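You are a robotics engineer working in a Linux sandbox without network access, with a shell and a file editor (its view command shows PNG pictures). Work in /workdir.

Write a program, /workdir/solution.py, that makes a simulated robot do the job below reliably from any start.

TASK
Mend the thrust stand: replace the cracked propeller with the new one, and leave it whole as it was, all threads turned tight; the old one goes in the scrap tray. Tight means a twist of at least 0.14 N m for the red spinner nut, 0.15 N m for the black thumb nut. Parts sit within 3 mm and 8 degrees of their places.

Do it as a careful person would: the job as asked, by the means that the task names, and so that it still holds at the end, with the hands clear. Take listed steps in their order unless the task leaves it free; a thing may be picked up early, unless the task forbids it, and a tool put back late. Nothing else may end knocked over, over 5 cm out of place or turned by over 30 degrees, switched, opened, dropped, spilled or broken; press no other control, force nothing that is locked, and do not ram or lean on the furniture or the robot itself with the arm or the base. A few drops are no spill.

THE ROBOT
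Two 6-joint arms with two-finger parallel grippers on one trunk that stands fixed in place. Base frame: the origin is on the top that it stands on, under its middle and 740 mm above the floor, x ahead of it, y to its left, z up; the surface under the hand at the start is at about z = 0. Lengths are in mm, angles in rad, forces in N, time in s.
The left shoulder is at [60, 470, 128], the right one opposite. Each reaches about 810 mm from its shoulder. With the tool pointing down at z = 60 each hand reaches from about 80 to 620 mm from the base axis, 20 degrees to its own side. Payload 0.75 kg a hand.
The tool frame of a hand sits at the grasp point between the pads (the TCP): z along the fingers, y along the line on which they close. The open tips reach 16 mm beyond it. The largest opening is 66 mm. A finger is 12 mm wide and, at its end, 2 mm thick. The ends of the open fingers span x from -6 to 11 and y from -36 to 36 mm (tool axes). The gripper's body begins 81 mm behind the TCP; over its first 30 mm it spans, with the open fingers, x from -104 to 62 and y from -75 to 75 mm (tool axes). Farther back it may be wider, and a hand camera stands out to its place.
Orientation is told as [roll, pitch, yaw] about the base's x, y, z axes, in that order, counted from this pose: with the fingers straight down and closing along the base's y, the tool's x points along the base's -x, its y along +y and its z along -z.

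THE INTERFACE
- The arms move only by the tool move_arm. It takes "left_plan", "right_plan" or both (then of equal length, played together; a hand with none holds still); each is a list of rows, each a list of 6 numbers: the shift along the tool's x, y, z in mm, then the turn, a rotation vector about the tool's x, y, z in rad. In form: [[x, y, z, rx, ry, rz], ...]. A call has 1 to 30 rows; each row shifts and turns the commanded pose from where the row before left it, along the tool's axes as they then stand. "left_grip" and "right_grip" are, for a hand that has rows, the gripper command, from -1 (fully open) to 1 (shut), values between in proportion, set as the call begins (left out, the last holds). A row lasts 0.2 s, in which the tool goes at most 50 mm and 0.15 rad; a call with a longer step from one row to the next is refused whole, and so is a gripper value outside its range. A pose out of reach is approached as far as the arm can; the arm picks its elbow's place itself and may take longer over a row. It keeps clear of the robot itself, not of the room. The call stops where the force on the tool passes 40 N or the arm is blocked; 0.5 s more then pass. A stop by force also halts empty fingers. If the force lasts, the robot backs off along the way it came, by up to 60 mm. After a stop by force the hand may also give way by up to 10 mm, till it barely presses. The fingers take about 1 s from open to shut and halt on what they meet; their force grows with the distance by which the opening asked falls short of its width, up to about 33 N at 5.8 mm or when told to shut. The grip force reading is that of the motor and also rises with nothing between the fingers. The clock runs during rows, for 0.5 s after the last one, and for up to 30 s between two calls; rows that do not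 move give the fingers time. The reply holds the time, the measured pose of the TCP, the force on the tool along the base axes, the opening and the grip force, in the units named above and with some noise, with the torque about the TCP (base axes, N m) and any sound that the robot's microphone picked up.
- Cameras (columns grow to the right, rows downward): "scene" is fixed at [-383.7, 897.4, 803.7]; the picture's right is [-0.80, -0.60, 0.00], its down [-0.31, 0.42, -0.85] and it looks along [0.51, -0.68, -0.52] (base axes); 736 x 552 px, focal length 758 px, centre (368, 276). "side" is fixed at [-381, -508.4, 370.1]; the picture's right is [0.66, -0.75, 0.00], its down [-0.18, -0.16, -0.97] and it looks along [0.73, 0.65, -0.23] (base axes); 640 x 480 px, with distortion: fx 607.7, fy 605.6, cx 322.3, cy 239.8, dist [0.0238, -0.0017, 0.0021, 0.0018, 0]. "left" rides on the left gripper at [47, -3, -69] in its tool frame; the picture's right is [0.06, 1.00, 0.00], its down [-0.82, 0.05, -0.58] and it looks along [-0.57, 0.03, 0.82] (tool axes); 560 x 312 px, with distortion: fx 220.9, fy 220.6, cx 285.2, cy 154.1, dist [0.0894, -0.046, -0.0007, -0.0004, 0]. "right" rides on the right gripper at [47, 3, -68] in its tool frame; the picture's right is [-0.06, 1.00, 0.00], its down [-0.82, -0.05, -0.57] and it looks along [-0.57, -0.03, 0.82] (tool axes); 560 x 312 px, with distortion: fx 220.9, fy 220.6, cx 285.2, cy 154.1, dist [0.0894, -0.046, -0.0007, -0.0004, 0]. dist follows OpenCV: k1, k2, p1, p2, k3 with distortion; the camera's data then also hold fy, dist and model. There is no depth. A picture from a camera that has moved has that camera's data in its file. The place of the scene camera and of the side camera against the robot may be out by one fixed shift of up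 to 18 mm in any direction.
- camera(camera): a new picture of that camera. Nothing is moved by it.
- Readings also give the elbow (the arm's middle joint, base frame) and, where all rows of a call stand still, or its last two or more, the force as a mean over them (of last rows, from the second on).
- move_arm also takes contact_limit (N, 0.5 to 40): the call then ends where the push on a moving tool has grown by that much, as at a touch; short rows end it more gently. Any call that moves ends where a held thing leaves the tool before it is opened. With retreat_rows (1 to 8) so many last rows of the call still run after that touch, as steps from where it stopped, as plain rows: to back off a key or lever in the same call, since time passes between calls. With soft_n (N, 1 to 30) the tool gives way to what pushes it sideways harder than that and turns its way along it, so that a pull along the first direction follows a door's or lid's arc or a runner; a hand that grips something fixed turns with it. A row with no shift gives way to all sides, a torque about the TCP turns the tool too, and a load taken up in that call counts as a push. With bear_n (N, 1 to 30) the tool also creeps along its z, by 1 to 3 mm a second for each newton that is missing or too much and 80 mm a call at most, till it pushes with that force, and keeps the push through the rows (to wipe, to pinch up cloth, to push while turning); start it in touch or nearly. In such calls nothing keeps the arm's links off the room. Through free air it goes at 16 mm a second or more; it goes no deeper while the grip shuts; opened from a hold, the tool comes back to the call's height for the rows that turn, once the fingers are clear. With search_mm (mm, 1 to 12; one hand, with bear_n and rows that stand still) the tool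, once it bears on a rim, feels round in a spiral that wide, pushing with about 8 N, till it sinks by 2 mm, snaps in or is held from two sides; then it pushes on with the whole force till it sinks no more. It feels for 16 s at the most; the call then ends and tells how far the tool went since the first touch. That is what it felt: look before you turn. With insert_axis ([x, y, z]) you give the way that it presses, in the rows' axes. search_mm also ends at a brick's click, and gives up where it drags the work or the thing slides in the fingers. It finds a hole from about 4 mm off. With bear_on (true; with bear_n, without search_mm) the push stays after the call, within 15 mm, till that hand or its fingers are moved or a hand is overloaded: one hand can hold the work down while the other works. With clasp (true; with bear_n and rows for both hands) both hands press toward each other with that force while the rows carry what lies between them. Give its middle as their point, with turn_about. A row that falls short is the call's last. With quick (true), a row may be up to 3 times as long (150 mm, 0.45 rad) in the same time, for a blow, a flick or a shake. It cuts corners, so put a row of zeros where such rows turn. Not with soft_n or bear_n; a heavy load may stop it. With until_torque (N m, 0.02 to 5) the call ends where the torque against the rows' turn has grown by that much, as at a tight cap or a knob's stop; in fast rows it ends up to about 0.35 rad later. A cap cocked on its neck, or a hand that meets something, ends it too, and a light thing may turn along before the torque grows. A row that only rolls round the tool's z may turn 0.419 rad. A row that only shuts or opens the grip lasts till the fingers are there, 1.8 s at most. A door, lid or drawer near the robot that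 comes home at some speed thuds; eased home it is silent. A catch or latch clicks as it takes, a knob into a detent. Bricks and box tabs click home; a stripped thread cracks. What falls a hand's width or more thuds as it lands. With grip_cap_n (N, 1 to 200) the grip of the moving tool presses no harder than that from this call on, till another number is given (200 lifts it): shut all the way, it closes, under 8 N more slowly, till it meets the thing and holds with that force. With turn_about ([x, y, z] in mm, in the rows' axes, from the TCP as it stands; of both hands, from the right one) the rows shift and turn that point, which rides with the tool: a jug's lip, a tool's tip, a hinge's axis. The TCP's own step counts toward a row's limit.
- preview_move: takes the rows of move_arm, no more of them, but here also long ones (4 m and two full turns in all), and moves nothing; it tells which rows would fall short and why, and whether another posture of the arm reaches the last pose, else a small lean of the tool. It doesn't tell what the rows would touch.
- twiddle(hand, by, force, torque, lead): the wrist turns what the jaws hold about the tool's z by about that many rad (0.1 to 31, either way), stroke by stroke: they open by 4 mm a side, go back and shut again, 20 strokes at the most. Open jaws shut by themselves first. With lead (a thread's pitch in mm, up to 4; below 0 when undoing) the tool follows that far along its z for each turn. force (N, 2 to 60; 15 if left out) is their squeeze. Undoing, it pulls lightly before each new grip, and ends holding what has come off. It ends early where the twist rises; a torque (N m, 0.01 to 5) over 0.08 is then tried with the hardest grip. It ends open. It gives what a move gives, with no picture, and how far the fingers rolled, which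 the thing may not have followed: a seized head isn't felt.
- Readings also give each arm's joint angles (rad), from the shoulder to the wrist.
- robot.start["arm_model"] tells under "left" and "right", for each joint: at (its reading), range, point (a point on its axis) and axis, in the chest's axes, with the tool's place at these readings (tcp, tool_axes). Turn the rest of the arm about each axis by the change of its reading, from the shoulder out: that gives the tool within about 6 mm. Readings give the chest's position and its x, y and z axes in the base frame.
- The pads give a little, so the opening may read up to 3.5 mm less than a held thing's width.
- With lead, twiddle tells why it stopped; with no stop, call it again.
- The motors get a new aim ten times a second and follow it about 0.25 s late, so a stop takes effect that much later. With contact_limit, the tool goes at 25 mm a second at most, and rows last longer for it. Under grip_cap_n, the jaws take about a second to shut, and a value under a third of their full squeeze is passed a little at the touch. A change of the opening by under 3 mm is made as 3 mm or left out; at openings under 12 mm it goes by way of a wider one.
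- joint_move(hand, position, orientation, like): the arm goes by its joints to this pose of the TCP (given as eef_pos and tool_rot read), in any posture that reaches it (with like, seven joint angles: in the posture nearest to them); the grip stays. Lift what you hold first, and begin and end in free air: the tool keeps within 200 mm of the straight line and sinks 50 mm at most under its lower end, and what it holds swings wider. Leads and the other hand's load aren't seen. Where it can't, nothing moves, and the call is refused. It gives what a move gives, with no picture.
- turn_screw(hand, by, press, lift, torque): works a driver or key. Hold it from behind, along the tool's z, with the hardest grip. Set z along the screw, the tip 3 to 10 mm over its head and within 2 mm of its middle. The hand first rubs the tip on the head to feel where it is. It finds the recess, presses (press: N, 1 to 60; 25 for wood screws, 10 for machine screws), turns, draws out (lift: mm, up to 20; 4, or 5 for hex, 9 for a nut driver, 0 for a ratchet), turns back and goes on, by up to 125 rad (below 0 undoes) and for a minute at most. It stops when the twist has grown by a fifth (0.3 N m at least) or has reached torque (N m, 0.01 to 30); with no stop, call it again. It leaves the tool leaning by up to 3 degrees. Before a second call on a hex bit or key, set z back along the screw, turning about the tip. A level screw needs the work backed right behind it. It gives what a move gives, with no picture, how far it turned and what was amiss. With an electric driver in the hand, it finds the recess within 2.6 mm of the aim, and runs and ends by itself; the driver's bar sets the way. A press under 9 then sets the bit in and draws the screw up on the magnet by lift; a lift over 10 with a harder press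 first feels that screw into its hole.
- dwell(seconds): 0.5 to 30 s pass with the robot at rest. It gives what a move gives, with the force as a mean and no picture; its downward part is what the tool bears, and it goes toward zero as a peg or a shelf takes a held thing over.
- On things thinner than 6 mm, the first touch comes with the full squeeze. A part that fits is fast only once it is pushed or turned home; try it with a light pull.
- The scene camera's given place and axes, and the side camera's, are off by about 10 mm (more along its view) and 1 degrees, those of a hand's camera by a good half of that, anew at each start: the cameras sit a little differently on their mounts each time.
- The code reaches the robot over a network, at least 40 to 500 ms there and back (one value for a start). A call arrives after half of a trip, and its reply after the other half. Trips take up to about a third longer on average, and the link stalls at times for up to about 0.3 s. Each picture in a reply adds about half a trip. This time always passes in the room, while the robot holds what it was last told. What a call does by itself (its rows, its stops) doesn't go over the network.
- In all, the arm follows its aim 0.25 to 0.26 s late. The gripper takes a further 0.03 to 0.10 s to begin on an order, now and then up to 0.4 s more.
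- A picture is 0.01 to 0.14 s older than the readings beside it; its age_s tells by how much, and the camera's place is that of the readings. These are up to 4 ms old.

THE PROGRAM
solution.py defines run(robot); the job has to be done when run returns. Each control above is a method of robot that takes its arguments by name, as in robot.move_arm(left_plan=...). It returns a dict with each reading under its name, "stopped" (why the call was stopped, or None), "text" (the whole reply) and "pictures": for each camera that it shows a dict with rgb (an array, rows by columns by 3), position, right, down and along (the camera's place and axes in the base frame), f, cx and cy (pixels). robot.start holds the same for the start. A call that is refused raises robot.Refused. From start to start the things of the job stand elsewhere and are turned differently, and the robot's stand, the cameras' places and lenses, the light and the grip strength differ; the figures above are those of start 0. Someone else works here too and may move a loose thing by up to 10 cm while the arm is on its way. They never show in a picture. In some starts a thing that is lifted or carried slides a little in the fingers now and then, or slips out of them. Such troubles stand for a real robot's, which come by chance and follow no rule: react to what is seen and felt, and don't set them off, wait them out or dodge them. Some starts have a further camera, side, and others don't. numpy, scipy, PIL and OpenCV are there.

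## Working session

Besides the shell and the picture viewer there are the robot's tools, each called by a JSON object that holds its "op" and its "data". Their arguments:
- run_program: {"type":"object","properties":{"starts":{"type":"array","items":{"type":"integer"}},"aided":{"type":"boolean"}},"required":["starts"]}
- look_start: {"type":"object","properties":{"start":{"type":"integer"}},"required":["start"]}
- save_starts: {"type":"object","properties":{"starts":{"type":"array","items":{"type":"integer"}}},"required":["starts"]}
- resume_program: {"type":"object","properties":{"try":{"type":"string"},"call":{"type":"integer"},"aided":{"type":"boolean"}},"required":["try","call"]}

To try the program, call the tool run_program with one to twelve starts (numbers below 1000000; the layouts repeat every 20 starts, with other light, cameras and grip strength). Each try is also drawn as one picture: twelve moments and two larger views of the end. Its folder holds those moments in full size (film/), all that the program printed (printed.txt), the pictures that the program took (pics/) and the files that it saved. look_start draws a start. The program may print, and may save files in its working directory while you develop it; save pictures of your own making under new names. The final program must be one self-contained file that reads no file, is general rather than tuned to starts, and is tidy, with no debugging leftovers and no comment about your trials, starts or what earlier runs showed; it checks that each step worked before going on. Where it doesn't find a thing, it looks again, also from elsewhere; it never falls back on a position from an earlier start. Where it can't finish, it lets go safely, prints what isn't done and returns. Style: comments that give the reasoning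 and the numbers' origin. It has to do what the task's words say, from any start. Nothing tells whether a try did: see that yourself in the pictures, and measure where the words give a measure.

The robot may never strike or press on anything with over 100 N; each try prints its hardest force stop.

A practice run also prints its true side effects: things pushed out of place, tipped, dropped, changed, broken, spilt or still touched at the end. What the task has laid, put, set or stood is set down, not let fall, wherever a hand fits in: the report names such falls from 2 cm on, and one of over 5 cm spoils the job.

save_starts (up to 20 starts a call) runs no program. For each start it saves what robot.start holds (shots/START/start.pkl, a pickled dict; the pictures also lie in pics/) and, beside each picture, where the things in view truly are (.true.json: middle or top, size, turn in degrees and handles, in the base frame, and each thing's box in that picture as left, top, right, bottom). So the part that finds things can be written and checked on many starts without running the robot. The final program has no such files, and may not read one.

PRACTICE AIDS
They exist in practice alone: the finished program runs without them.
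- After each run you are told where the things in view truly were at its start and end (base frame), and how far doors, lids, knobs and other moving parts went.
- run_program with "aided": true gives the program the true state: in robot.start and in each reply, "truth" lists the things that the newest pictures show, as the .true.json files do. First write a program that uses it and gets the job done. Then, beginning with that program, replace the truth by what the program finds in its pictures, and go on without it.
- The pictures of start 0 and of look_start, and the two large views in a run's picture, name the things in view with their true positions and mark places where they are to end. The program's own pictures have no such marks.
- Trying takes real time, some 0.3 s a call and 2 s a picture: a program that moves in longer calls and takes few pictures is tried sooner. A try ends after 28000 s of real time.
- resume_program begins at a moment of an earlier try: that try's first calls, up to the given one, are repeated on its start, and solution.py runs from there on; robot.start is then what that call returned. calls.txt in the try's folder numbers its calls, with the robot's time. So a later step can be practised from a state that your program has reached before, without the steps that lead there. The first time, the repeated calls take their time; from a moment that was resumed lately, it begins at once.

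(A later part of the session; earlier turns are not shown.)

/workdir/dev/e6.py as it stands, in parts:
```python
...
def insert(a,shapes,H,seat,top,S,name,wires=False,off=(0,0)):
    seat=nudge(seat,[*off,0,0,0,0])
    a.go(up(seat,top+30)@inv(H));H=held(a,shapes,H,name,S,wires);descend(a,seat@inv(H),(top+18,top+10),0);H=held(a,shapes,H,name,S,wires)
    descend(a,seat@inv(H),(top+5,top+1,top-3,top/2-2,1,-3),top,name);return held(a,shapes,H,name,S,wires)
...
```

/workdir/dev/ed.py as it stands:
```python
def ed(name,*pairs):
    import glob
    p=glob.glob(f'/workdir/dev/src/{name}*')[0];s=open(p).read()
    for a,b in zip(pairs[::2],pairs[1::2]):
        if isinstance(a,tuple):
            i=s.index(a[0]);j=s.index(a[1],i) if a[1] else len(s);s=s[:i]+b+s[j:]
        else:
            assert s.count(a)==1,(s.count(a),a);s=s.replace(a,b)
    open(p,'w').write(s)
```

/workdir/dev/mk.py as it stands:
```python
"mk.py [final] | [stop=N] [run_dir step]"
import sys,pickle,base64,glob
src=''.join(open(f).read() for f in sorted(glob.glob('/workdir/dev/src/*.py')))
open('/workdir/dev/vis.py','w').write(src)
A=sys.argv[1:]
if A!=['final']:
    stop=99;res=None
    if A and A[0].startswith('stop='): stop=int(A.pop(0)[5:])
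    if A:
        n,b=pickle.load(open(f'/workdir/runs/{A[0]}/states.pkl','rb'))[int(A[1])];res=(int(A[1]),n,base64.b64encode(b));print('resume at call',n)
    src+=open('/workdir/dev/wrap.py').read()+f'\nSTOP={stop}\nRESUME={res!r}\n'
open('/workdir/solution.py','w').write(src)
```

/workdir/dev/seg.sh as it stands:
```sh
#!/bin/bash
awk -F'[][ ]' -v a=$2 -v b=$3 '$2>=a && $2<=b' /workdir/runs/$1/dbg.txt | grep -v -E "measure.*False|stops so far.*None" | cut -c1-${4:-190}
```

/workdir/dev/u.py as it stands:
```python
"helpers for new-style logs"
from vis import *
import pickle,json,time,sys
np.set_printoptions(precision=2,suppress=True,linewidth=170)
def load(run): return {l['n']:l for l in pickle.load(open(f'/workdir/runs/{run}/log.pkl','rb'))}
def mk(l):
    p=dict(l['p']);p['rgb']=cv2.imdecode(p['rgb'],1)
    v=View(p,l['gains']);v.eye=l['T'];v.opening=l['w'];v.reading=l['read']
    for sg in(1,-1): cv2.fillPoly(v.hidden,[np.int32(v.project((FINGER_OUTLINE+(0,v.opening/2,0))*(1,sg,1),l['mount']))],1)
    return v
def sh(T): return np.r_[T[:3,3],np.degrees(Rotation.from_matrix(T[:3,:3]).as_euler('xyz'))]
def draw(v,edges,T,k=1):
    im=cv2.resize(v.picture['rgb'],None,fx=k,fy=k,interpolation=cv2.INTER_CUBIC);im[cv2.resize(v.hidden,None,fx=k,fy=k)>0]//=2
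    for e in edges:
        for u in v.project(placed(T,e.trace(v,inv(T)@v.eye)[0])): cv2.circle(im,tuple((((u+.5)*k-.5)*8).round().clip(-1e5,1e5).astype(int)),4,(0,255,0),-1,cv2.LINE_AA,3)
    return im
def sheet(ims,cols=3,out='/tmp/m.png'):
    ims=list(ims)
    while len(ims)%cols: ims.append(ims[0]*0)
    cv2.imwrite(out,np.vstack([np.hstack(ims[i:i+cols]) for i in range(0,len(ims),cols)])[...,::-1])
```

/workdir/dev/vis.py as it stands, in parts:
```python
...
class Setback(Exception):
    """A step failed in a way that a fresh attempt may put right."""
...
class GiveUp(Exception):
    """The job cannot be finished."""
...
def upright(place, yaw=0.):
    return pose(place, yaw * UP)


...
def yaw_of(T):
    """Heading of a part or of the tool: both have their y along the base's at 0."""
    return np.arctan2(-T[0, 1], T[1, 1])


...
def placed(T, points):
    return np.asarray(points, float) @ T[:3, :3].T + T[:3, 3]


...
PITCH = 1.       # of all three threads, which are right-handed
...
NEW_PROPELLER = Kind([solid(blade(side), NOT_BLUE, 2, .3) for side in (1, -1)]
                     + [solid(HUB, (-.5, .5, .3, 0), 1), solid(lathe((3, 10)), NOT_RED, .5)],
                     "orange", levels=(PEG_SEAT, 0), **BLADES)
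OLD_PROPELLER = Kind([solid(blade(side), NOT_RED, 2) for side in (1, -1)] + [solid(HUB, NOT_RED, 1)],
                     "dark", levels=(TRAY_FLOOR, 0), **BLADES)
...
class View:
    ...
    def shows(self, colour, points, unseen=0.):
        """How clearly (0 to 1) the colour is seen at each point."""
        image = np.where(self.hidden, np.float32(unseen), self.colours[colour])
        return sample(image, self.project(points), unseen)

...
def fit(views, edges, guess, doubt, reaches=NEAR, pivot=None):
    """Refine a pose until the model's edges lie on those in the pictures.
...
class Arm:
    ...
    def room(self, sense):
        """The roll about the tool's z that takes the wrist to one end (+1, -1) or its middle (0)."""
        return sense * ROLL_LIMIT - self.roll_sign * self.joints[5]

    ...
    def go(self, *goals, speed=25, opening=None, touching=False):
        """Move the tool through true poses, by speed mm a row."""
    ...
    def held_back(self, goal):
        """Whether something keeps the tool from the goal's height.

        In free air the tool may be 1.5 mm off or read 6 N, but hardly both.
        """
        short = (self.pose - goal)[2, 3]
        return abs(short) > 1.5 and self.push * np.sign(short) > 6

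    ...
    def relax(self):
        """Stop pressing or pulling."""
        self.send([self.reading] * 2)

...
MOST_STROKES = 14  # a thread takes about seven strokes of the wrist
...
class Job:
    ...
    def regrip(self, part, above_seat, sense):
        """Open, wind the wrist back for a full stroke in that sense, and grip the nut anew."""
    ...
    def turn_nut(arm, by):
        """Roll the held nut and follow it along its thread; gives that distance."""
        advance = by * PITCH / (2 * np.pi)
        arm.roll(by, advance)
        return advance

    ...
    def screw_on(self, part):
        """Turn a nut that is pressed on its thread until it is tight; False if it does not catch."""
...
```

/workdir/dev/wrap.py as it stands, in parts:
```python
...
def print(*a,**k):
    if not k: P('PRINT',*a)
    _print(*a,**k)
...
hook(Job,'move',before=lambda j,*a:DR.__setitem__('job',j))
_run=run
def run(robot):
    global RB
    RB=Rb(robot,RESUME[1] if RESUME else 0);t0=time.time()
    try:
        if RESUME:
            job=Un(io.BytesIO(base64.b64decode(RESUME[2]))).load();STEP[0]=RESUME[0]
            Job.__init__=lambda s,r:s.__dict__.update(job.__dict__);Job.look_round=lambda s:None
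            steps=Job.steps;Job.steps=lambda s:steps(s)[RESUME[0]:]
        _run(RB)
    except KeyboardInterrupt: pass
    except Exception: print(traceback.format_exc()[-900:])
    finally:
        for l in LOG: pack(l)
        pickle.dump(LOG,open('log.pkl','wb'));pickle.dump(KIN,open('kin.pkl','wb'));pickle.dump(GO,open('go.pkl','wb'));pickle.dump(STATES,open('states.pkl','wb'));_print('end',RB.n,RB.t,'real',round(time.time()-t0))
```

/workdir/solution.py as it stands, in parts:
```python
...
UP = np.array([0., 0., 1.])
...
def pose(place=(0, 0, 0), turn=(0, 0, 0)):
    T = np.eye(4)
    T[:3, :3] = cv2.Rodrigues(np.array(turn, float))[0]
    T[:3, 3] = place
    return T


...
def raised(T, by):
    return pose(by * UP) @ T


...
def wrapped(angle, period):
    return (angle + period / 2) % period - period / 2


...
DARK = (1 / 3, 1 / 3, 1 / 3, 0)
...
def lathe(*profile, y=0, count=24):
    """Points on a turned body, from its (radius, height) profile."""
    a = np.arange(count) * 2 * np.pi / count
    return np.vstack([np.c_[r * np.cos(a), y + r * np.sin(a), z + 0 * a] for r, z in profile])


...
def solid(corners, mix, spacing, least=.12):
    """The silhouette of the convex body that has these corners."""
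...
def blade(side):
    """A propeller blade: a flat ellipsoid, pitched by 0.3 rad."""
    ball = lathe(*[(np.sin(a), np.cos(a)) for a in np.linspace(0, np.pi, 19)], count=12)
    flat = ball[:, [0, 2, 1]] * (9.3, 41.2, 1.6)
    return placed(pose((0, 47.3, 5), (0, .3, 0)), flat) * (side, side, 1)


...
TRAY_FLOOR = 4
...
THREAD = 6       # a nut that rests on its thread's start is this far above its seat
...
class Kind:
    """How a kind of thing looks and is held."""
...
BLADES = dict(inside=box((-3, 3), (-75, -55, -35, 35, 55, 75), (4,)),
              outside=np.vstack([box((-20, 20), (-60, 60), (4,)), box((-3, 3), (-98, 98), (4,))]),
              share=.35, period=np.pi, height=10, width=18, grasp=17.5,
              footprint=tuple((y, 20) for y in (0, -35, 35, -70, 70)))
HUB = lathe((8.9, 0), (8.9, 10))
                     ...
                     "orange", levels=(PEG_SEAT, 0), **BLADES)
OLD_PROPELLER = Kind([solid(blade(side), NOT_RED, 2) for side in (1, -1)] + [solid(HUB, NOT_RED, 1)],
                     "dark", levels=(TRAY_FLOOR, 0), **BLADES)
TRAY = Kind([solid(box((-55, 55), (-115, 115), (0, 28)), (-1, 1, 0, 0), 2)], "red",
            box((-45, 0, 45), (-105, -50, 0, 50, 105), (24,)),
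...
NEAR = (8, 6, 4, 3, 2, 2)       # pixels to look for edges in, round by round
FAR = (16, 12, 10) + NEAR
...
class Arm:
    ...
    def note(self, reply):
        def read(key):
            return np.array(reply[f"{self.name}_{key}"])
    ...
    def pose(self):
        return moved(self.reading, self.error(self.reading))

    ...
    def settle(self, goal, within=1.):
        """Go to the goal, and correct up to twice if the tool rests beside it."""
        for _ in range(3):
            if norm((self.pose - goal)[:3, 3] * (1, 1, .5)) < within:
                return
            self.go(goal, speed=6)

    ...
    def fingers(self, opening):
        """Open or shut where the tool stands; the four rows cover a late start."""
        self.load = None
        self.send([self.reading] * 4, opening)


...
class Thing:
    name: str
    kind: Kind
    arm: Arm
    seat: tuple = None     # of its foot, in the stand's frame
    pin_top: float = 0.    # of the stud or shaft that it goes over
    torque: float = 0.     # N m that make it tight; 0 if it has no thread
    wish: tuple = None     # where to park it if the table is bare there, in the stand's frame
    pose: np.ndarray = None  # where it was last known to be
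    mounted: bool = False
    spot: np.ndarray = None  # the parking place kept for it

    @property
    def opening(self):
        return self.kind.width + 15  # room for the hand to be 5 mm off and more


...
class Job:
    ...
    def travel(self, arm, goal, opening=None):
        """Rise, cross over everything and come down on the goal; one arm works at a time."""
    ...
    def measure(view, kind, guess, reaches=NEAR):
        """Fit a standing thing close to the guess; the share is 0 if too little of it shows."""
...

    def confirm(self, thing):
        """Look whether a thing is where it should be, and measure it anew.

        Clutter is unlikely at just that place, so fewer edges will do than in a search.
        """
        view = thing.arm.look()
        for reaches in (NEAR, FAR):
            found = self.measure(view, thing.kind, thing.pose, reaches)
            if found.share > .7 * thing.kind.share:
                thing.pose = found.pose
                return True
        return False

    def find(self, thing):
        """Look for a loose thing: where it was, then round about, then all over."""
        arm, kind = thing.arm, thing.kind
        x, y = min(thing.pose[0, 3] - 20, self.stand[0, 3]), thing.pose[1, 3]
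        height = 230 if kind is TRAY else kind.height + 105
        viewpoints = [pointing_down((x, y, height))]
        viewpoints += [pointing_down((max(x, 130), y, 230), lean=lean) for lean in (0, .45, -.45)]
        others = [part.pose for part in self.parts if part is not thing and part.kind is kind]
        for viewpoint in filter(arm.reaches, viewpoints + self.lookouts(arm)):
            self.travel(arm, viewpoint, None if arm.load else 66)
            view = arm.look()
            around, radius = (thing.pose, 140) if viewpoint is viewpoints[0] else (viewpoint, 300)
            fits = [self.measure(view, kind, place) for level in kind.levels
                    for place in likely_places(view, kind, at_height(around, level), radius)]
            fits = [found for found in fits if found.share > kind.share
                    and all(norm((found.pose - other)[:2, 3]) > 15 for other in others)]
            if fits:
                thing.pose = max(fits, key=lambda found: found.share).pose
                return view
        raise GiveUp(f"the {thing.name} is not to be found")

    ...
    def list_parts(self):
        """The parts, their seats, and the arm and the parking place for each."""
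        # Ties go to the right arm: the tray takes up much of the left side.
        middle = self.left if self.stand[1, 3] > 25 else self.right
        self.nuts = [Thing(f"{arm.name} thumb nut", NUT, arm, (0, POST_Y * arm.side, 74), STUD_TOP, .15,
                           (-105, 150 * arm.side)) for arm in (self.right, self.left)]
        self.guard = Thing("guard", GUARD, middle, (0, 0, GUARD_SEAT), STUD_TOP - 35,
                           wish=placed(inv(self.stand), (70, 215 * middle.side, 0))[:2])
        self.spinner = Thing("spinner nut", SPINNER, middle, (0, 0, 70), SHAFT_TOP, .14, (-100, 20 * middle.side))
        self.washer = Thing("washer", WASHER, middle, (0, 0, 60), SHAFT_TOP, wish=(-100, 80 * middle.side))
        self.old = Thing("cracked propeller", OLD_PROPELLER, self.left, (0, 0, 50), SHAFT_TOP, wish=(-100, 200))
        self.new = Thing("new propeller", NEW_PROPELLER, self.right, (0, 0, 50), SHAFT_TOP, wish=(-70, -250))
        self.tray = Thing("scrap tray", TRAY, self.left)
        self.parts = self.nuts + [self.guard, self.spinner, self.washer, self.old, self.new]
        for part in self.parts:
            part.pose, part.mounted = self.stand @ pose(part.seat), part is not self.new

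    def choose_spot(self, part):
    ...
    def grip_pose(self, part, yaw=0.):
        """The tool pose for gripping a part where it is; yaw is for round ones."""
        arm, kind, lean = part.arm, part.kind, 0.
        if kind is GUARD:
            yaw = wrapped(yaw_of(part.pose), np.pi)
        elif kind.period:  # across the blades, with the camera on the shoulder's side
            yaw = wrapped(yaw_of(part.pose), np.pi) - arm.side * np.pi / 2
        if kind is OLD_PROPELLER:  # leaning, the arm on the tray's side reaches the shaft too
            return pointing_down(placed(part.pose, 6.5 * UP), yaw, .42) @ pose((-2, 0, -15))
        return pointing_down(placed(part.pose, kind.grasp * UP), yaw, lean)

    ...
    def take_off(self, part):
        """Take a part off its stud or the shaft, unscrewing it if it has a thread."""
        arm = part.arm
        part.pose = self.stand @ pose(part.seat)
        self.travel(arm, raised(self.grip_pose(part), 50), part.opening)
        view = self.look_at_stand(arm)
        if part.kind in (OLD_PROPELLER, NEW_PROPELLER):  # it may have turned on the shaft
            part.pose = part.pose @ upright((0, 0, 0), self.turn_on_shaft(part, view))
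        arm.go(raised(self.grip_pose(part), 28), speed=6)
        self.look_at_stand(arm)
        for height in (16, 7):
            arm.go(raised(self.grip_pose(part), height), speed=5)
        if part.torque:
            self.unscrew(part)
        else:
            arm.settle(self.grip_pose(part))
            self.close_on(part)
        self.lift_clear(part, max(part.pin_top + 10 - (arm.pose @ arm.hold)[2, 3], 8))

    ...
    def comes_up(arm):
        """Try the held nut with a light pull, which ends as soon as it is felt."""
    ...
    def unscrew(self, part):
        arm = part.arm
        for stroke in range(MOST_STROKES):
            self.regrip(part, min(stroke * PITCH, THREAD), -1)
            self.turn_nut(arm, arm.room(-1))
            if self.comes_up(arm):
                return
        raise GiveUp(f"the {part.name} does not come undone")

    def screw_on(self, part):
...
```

```bash
cd /workdir/dev; cat > /tmp/e.py <<'E'
import sys;sys.path.insert(0,'/workdir/dev')
from ed import ed
ed('b_',('OLD_PROPELLER = Kind(','TRAY = Kind'),'''OLD_PROPELLER = Kind([solid(body, (1, -.6, 0, 0), spacing, .08)  # shows on red and on blue
                      for body, spacing in ((blade(1), 2), (blade(-1), 2), (HUB, 1))]
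                     + [solid(lathe((3, 10)), DARK, .5)],
                     "dark", levels=(TRAY_FLOOR, 0), **BLADES)
''')
ed('e_',('''        for reaches in (NEAR, FAR):
            found = self.measure(view, thing.kind''','    def find('),'''        found = max((self.measure(view, thing.kind, thing.pose, reaches) for reaches in (NEAR, FAR)),
                    key=lambda found: found.share)
        if found.share < .7 * thing.kind.share:
            return False
        thing.pose = found.pose
        return True

''',
'''        arm, kind, lean = part.arm, part.kind, 0.
''','''        arm, kind = part.arm, part.kind
''',
'kind.grasp * UP), yaw, lean)','kind.grasp * UP), yaw)',
'''    mounted: bool = False
''','''    mounted: bool = False  # whether it is on its stud or the shaft ...
    screwed: bool = False  # ... and whether its thread holds it there
''',
'''            part.pose, part.mounted = self.stand @ pose(part.seat), part is not self.new
''','''            part.pose = self.stand @ pose(part.seat)
            part.mounted, part.screwed = part is not self.new, part.torque > 0
''',
'''        part.pose = self.stand @ pose(part.seat)
        self.travel(arm, raised(self.grip_pose(part), 50), part.opening)
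''','''        part.pose = self.stand @ pose(part.seat)
        if part.torque and not part.screwed:  # it has fallen back on the start of its thread
            part.pose = raised(part.pose, THREAD)
        self.travel(arm, raised(self.grip_pose(part), 50), part.opening)
''',
'''        if part.torque:
            self.unscrew(part)
''','''        if part.screwed:
            self.unscrew(part)
''',
'''            if self.comes_up(arm):
                return
''','''            if self.comes_up(arm):
                part.screwed = False
                return
''',
'''        if self.comes_up(arm):
            return False
''','''        if self.comes_up(arm):
            return False
        part.screwed = True
''')
E
python /tmp/e.py
python - <<'E'
p='/workdir/dev/wrap.py';s=open(p).read()
s=s.replace("""STEP[0]=RESUME[0]
""","""STEP[0]=RESUME[0]
            for a in(job.left,job.right): a.note(robot.start) if PATCH else 0
            exec(PATCH)
""").replace("_run=run\n","_run=run;PATCH=''\n")
open(p,'w').write(s)
E
python mk.py stop=4 024_start101 3; cat >> ../solution.py <<'E'
RESUME=(3,290,RESUME[2]);PATCH='job.spinner.screwed=False;job.right.command=job.right.reading'
E
sed -n 286,292p ../runs/024_start101/calls.txt | cut -c1-150; head -3 ../runs/024_start101/calls.txt | cut -c1-150
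```

```text
resume at call 227
286 565.0 s move_arm
287 566.4 s move_arm
288 568.1 s move_arm
289 570.7 s move_arm
290 571.1 s camera
291 573.0 s move_arm
292 574.4 s move_arm
1 3.4 s move_arm
2 5.2 s move_arm
3 5.7 s camera
```

{"op": "resume_program", "data": {"try": "024_start101", "call": 289, "aided": true}}

```text
start 101: the program ran to its end; ended at 616 s after 28 calls; force stops 0; side effects: none; picture: runs/025_start101/film.png
truly, at the start (base frame, mm): new propeller middle [315.0, -375.0, 23.0], turned -86.0 degrees; propeller washer middle [315.0, -100.0, 65.0], turned -90.0 degrees; yellow wire guard middle [315.0, -100.0, 77.0], turned -90.0 degrees; red spinner nut middle [315.0, -100.0, 82.0], turned -90.0 degrees; black thumb nut middle [315.0, 12.0, 83.0], turned -90.0 degrees; black thumb nut middle [315.0, -212.0, 83.0], turned -90.0 degrees; cracked propeller middle [315.0, -100.0, 55.0], turned -90.0 degrees; scrap top [229.0, 219.0, 4.0], turned -83.0 degrees; thrust stand leaflet middle [558.0, -150.0, 133.0], turned -94.0 degrees; scrap tray middle [229.0, 219.0, 14.0], turned -83.0 degrees; bench power supply middle [400.0, -620.0, 45.0], turned -90.0 degrees
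truly, at the end (base frame, mm): new propeller middle [315.0, -375.0, 23.0], turned -86.0 degrees; propeller washer middle [315.0, -100.0, 65.0], turned -90.0 degrees; yellow wire guard middle [73.0, -212.0, 41.0], turned -89.0 degrees; red spinner nut middle [181.0, -114.0, 13.0], turned 114.0 degrees; black thumb nut middle [217.0, 49.0, 9.0], turned 0.0 degrees; black thumb nut middle [217.0, -249.0, 9.0], turned -113.0 degrees; cracked propeller middle [315.0, -100.0, 55.0], turned -90.0 degrees; scrap top [229.0, 219.0, 4.0], turned -83.0 degrees; scrap tray middle [229.0, 219.0, 14.0], turned -83.0 degrees; thrust stand leaflet middle [558.0, -150.0, 133.0], turned -94.0 degrees
end 318 614.9 real 53
```

```bash
cd /workdir/dev; export OMP_NUM_THREADS=1 OPENBLAS_NUM_THREADS=1; cat > /tmp/e.py <<'E'
import sys;sys.path.insert(0,'/workdir/dev')
from ed import ed
ed('e_',('''    def comes_up(arm):''','''    def screw_on('''),'''    def comes_up(part):
        """Try the held nut with a light pull, which ends as soon as it is felt."""
        arm, start = part.arm, part.arm.pose
        for height in (3, 6, 9):
            arm.go(raised(start, height), speed=5, touching=True)
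            if arm.held_back(raised(start, height)):
                break
        part.screwed = (arm.pose - start)[2, 3] < 4  # a fast nut lets the hand rise by 1.5 mm
        if part.screwed:
            arm.relax()
        return not part.screwed

    def unscrew(self, part):
        arm = part.arm
        for stroke in range(MOST_STROKES):
            self.regrip(part, min(stroke * PITCH, THREAD), -1)
            self.turn_nut(arm, arm.room(-1))
            if self.comes_up(part):
                return
        raise GiveUp(f"the {part.name} does not come undone")

''',
'''        left = THREAD - self.turn_nut(arm, arm.room(1))  # mm of thread
        if self.comes_up(arm):
            return False
        part.screwed = True
''','''        part.screwed = True
        left = THREAD - self.turn_nut(arm, arm.room(1))  # mm of thread
        if self.comes_up(part):
            return False
''',
'''                part.mounted = False
            raise Setback("the fingers did not meet it")''','''                part.mounted = part.screwed = False
            raise Setback("the fingers did not meet it")''',
'''                if isinstance(trouble, Slip):  # what is lost right over its pin is felt for there first
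''','''                if isinstance(trouble, Slip) and not part.screwed:
                    # What is lost right over its pin is felt for there first.
''')
E
python /tmp/e.py; python mk.py final
./seg.sh 024_start104 382 426 150 | grep -v -E "fix|standfit|measure"
cat > /tmp/a.py <<'E'
import sys;sys.path.insert(0,'/workdir/dev')
from u import *
import re,glob
for d in sorted(glob.glob('/workdir/runs/023_*'))+['/workdir/runs/024_start104','/workdir/runs/024_start106']:
    t=open(d+'/dbg.txt').read();L=load(d.split('/')[-1])
    s=np.array(re.search(r'\] stand \[(.*?)\]',t)[1].split(),float);S=upright(s[:3],np.radians(s[5]));o=[]
    for i,n in enumerate(re.findall(r'\[(\d+) \d+\]    onshaft',t)):
        v=mk(L[int(n)]);K=NEW_PROPELLER if i else OLD_PROPELLER
        f=max([fit([v],K.edges,S@upright((0,0,50),y),(.3,.3,.3,.01,.01,.1)) for y in np.arange(-1.5,1.6,.15)],key=lambda f:f.hits)
        o.append('%.2f h%.0f s%.2f c%.2f'%(yaw_of(inv(S)@f.pose),f.hits,f.share,v.shows(K.colour,placed(f.pose,K.inside),.5).mean()))
    print(d[-8:],o)
E
python /tmp/a.py
```

```text
[382 579] LANDED TRUE [341.0, -97.0] foot 0.0 yaw 123.0 tilt 171
[382 579] PRINT new propeller: it slipped out of the fingers
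[384 582]       go r [318.3  -2.  121.5  -1.4  -0.3  -0.2] e [0.6 1.4 5.9] [ 0.4 -0.1 -0.1] F [-1.5, -3.1, -1.2] w 40.2 
[384 582] == take_off new propeller
[385 586]       go r [315.8   0.4 117.5   0.    0.   89.8] e [ 0.7 -0.1 -2.7] [-0.5 -0.1  0.1] F [2.5, 4.6, 0.3] w 33.1 
[386 586]    onshaft -0.1679768579685874
[387 588]       go r [315.8   0.4  95.5   0.    0.   80.2] e [ 0.2  0.  -2.4] [0.  0.  0.2] F [-0.3, -0.3, 0.3] w 33.1 
[389 589]       go r [315.8   0.4  83.5   0.    0.   80.2] e [-0.4 -0.1 -1.9] [-0.1  0.   0.1] F [-0.5, -0.1, 0.7] w 33.1 
[390 590]       go r [315.8   0.4  74.5   0.    0.   80.2] e [-0.2  0.8  1.5] [ 0.1  0.2 -0.3] F [0.8, 0.2, 1.5] w 33.1 
[391 592]       go r [315.8   0.4  67.5   0.    0.   80.2] e [-0.  -0.2 -1.1] [ 0.2 -0.   0.3] F [0.2, 0.4, 0.8] w 33.1 
[392 593]    closed new propeller 15.2 33.6 [-1.6  0.  14.4 -0.4  0.  90.3] TRUE [341.0, -97.0] foot 0.0 yaw 123.0 tilt 171
[393 594]       go r [315.7  -1.2  71.8  -0.    0.4  80.4] e [ 0.   0.1 -7.4] [-0.1  0.   0. ] F [0.9, 1.7, -16.0] w 15.2 TRUE [341.0, -97.0] foot 0.0
[394 596]       go r [315.7  -1.2  79.2  -0.    0.4  80.4] e [  0.    0.2 -14.7] [-0.4  0.1  0. ] F [3.3, 7.1, -27.6] w 15.2 TRUE [341.0, -97.0] foot 
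[395 598]       go r [315.7  -1.2  86.6  -0.    0.4  80.4] e [  0.    0.3 -22. ] [-0.9  0.4 -0. ] F [4.1, 10.4, -29.0] w 15.2 TRUE [341.0, -97.0] foot
[396 600]    !! ['stops so far: 1, the hardest at 45 N', 'stopped in row 9 (right hand): the force on the tool passed its limit at 45 N (the readings 
[396 600] PRINT new propeller: stopped in row 9 (right hand): the force on the tool passed its limit at 45 N (the readings are from after the stop); t
[398 604]       go r [315.8  -1.  121.5   0.4   1.7  80.4] e [ 0.1 -1.5 -3.7] [-0.4  0.2  0.1] F [1.6, -0.1, -2.1] w 40.6 
[398 604] == take_off new propeller
[399 605]       go r [315.8   0.4 117.5   0.    0.   89.8] e [ 0.4  0.  -1.6] [-0.1 -0.   0.1] F [2.6, 5.4, 0.2] w 33.5 
[400 605]    onshaft 1.3552887288212316
[401 609]       go r [315.8   0.4  95.5   0.    0.  167.4] e [ 0.8  0.3 -2.8] [-0. -0. -0.] F [-0.8, -0.6, 0.6] w 33.5 
[403 610]       go r [315.8   0.4  83.5   0.    0.  167.4] e [-0.1  1.   2.7] [-0.   0.   0.2] F [1.6, 4.9, 0.0] w 33.5 
[404 612]       go r [315.8   0.4  74.5   0.    0.  167.4] e [-0.2 -0.6  0. ] [-0.1 -0.1 -0.3] F [-0.1, 0.5, 1.5] w 33.5 
[405 613]       go r [315.8   0.4  67.5   0.    0.  167.4] e [-0.7  0.4  0.1] [0.1 0.1 0.1] F [-0.9, 0.8, 0.6] w 33.5 
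[406 614] PRINT new propeller: the fingers did not meet it
[408 617]       go r [314.6   0.8 121.5  -0.   -0.2 167.5] e [ 0.3 -1.  -0.8] [-0.2 -0.1 -0.1] F [0.0, 1.1, -0.7] w 40.2 
[408 617] == pick_up new propeller
[410 625]       go r [295.8   0.4 115.    0.    0.    0. ] e [-1.1  0.5  0. ] [-0.1 -0.1 -0.1] F [1.3, 1.8, -0.3] w 65.9 
[411 625] found new propeller [339.1 -96.9  18.8   0.    0.   30.1] TRUE [341.0, -97.0] foot 0.0 yaw 123.0 tilt 171
[412 626]       go r [294.7   0.8 121.5  -0.1  -0.1  -0.1] e [0.1 0.  0.1] [ 0.2 -0.2 -0. ] F [1.5, 1.9, -0.6] w 65.9 
[413 632]       go r [339.1 -96.9  96.3   0.    0.  120.1] e [-1.   0.8  2.4] [0.5 0.4 0.3] F [-0.6, 0.4, 1.3] w 33.1 
[414 633]       go r [339.1 -96.9  68.3   0.    0.  120.1] e [1.8 1.5 4.7] [ 1.1 -0.6  0. ] F [2.1, 1.5, 3.5] w 32.8 
[415 633]    confirm new propeller True TRUE [341.0, -97.0] foot 0.0 yaw 123.0 tilt 171
[416 635]       go r [342.  -98.1  49.3   0.    0.  122.8] e [2.1 5.3 5.8] [ 1.3 -0.4 -0.3] F [2.5, 6.3, 5.8] w 32.4 
[417 635]    confirm new propeller True TRUE [341.0, -97.0] foot 0.0 yaw 123.0 tilt 171
[418 636]       go r [342.2 -98.   40.9   0.    0.  124.1] e [1.7 6.3 6.7] [ 1.1 -0.7  0.1] F [5.1, 7.9, 8.5] w 32.0 
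[419 638]       go r [342.2 -98.   34.9   0.    0.  124.1] e [1.7 6.4 7.4] [ 1.3 -0.8  0.1] F [5.9, 9.2, 11.2] w 31.6 
[420 639]       go r [342.2 -98.   34.9   0.    0.  124.1] e [1.4 6.  6.1] [ 1.1 -0.8  0.1] F [5.4, 11.8, 13.2] w 30.8 
[421 640]       go r [342.2 -98.   34.9   0.    0.  124.1] e [1.2 5.8 6. ] [ 1.1 -0.7  0.1] F [9.5, 16.9, 13.3] w 30.8 
[422 642]    closed new propeller 17.2 33.1 [ 4.1  0.  16.4  0.1 -0.4 90.4] TRUE [338.0, -99.0] foot -3.0 yaw 123.0 tilt 168
[423 643]       go r [337.6 -96.2  40.5   0.4  -0.1 124.5] e [-0.1 -0.  -6.5] [-0.  -0.  -0.1] F [9.2, 15.8, -9.6] w 16.8 TRUE [338.0, -99.0] foot -2.
[424 644]       go r [337.6 -96.2  47.1   0.4  -0.1 124.5] e [ -0.4  -0.2 -10.5] [-0.4  0.3 -0. ] F [8.3, 16.2, -14.5] w 16.8 TRUE [338.0, -99.0] foot
[425 646]       go r [337.6 -96.2  53.8   0.4  -0.1 124.5] e [ -0.5  -0.3 -13.8] [-0.9  0.5 -0.1] F [11.9, 19.1, -16.7] w 16.8 TRUE [338.0, -99.0] foo
[425 646] PRINT new propeller: it does not come up
[425 646] == park new propeller
[425 646] spot new propeller [ 245. -250.]
[426 648]       go r [337.1 -96.5 121.5   1.3   0.4 124.4] e [ -5.8  -9.1 -10.6] [-2.8  1.7  0.2] F [0.1, 0.7, -1.4] w 17.2 TRUE [331.0, -109.0] foot 
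_start60 ['-0.00 h81 s0.35 c0.30', '-0.03 h43 s0.18 c0.83']
_start62 ['-0.00 h82 s0.37 c0.45', '0.00 h103 s0.42 c0.83']
_start63 ['-0.00 h77 s0.34 c0.36', '-0.01 h106 s0.42 c0.83']
_start65 ['0.00 h78 s0.35 c0.33', '0.00 h64 s0.27 c0.83']
_start66 ['0.00 h55 s0.24 c0.32', '0.00 h101 s0.41 c0.83']
_start67 ['-0.00 h75 s0.32 c0.55', '0.01 h91 s0.38 c0.83']
_start69 ['-0.00 h61 s0.28 c0.28', '0.00 h102 s0.42 c0.83']
_start70 ['0.00 h67 s0.29 c0.41', '-0.01 h96 s0.39 c0.83']
_start71 ['0.00 h75 s0.31 c0.38', '0.06 h73 s0.29 c0.85']
_start77 ['-0.00 h62 s0.27 c0.55', '0.00 h93 s0.39 c0.83']
_start80 ['0.00 h78 s0.40 c0.25', '0.00 h87 s0.35 c0.83']
_start83 ['-0.00 h74 s0.31 c0.32', '-0.02 h94 s0.40 c0.83']
start104 ['0.02 h73 s0.33 c0.45', '-0.17 h4 s0.02 c0.25', '1.35 h6 s0.02 c0.00', '-0.00 h97 s0.41 c0.83']
start106 ['-0.00 h72 s0.33 c0.35', '1.29 h10 s0.04 c0.08', '0.00 h98 s0.39 c0.83']
```

```bash
cd /workdir/dev; cat > /tmp/a.py <<'E'
import re,glob,collections
R=collections.defaultdict(list)
for d in sorted(glob.glob('/workdir/runs/02[23]_*')):
    cur=None;lift=False
    for l in open(d+'/dbg.txt'):
        if '==' in l: cur=l.split('== ')[1].strip();lift=False
        if 'comes_up True' in l or (' closed ' in l and cur and (cur.startswith('pick_up') or (cur.startswith('take_off') and 'nut' not in cur))): lift=cur.startswith(('take_off','pick_up'))
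        m=re.search(r'go . \[.*?\] e \[(.*?)\] .* F \[(.*?)\]',l)
        if m and lift: R[cur].append((float(m[1].split()[2]),float(m[2].split(',')[2]),d[-7:]))
for k,v in R.items(): print(k,len(v),sorted(v)[:4])
E
python /tmp/a.py
```

```text
take_off right thumb nut 48 [(-1.1, -2.0, 'start56'), (-0.7, -1.3, 'start57'), (-0.5, -2.2, 'start53'), (-0.5, -1.6, 'start52')]
take_off left thumb nut 48 [(-3.2, -0.7, 'start67'), (-2.1, -1.4, 'start57'), (-1.9, -0.8, 'start66'), (-1.5, -1.5, 'start56')]
take_off guard 101 [(-8.7, -4.3, 'start40'), (-7.4, -1.7, 'start40'), (-6.7, -5.6, 'start40'), (-5.1, -3.8, 'start59')]
take_off spinner nut 48 [(-1.6, -0.3, 'start60'), (-1.2, -1.4, 'start70'), (-0.9, -1.4, 'start67'), (-0.9, -1.3, 'start71')]
take_off washer 96 [(-3.4, -1.8, 'start40'), (-2.9, -2.5, 'start52'), (-2.7, -2.0, 'start71'), (-2.5, -2.3, 'start67')]
take_off cracked propeller 120 [(-5.8, -3.8, 'start54'), (-5.0, -3.7, 'start52'), (-4.5, -2.8, 'start55'), (-4.2, -3.0, 'start53')]
pick_up new propeller 72 [(-2.0, -2.3, 'start57'), (-1.7, -2.7, 'start66'), (-1.7, -1.3, 'start59'), (-1.6, -2.5, 'start63')]
pick_up washer 72 [(-2.9, -2.2, 'start56'), (-2.8, -2.6, 'start52'), (-2.6, -1.8, 'start40'), (-2.4, -1.5, 'start80')]
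pick_up spinner nut 72 [(-3.1, -2.4, 'start40'), (-2.6, -1.6, 'start56'), (-2.3, -2.1, 'start54'), (-2.3, -0.8, 'start60')]
pick_up guard 78 [(-4.6, -1.5, 'start63'), (-3.9, -3.3, 'start83'), (-3.2, -3.0, 'start52'), (-3.0, -3.4, 'start77')]
pick_up left thumb nut 69 [(-2.3, -2.2, 'start65'), (-2.3, -1.9, 'start54'), (-2.3, -1.0, 'start41'), (-2.1, -3.5, 'start55')]
pick_up right thumb nut 72 [(-2.8, -1.6, 'start66'), (-2.1, -1.8, 'start67'), (-2.1, -1.7, 'start63'), (-1.7, -1.9, 'start80')]
```

```bash
cd /workdir/dev; export OMP_NUM_THREADS=1 OPENBLAS_NUM_THREADS=1; cat > /tmp/e.py <<'E'
import sys;sys.path.insert(0,'/workdir/dev')
from ed import ed
ed('d_',('    def held_back(','    def settle('),'''    def held_back(self, goal, firmly=False):
        """Whether something keeps the tool from the goal's height.

        In free air the tool may be 1.5 mm off or read 6 N, but hardly both; a part
        that rubs along its pin stays under twice that force.
        """
        short = (self.pose - goal)[2, 3]
        return abs(short) > 1.5 and self.push * np.sign(short) > (12 if firmly else 6)

''')
ed('e_',('    def lift_clear(','    def take_off('),'''    @staticmethod
    def lift_clear(part, by):
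        """Lift in short steps, each of which brings the part back over its pin."""
        arm, start = part.arm, part.arm.pose
        for height in np.linspace(0, by, int(by / 8) + 2)[1:]:
            arm.go(raised(start, height), speed=4)
            if arm.held_back(raised(start, height), firmly=True):
                arm.fingers(part.opening)
                raise Setback("it does not come up")
        part.mounted = False

    def turn_on_shaft(self, propeller, view):
        """How far a propeller on the shaft is turned from the stand's long side."""
        found = max((fit([view], propeller.kind.edges, self.stand @ upright(propeller.seat, yaw),
                         (.3, .3, .3, .01, .01, .1)) for yaw in np.arange(-1.5, 1.6, .15)),
                    key=lambda found: found.hits)
        if found.hits < 20:  # a propeller gives 40 to 100, the bare shaft up to 10
            propeller.mounted = False
            raise Setback("it is not on the shaft")
        return wrapped(yaw_of(inv(self.stand) @ found.pose), np.pi)

''')
E
python /tmp/e.py; python mk.py final; cd ..; awk 'length>110' solution.py | wc -l; awk 'length>120' solution.py | wc -l; python -m pyflakes solution.py; wc -l solution.py; python -c "import solution"
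```

```text
6
0
1269 solution.py
python3.13: No module named pyflakes
```

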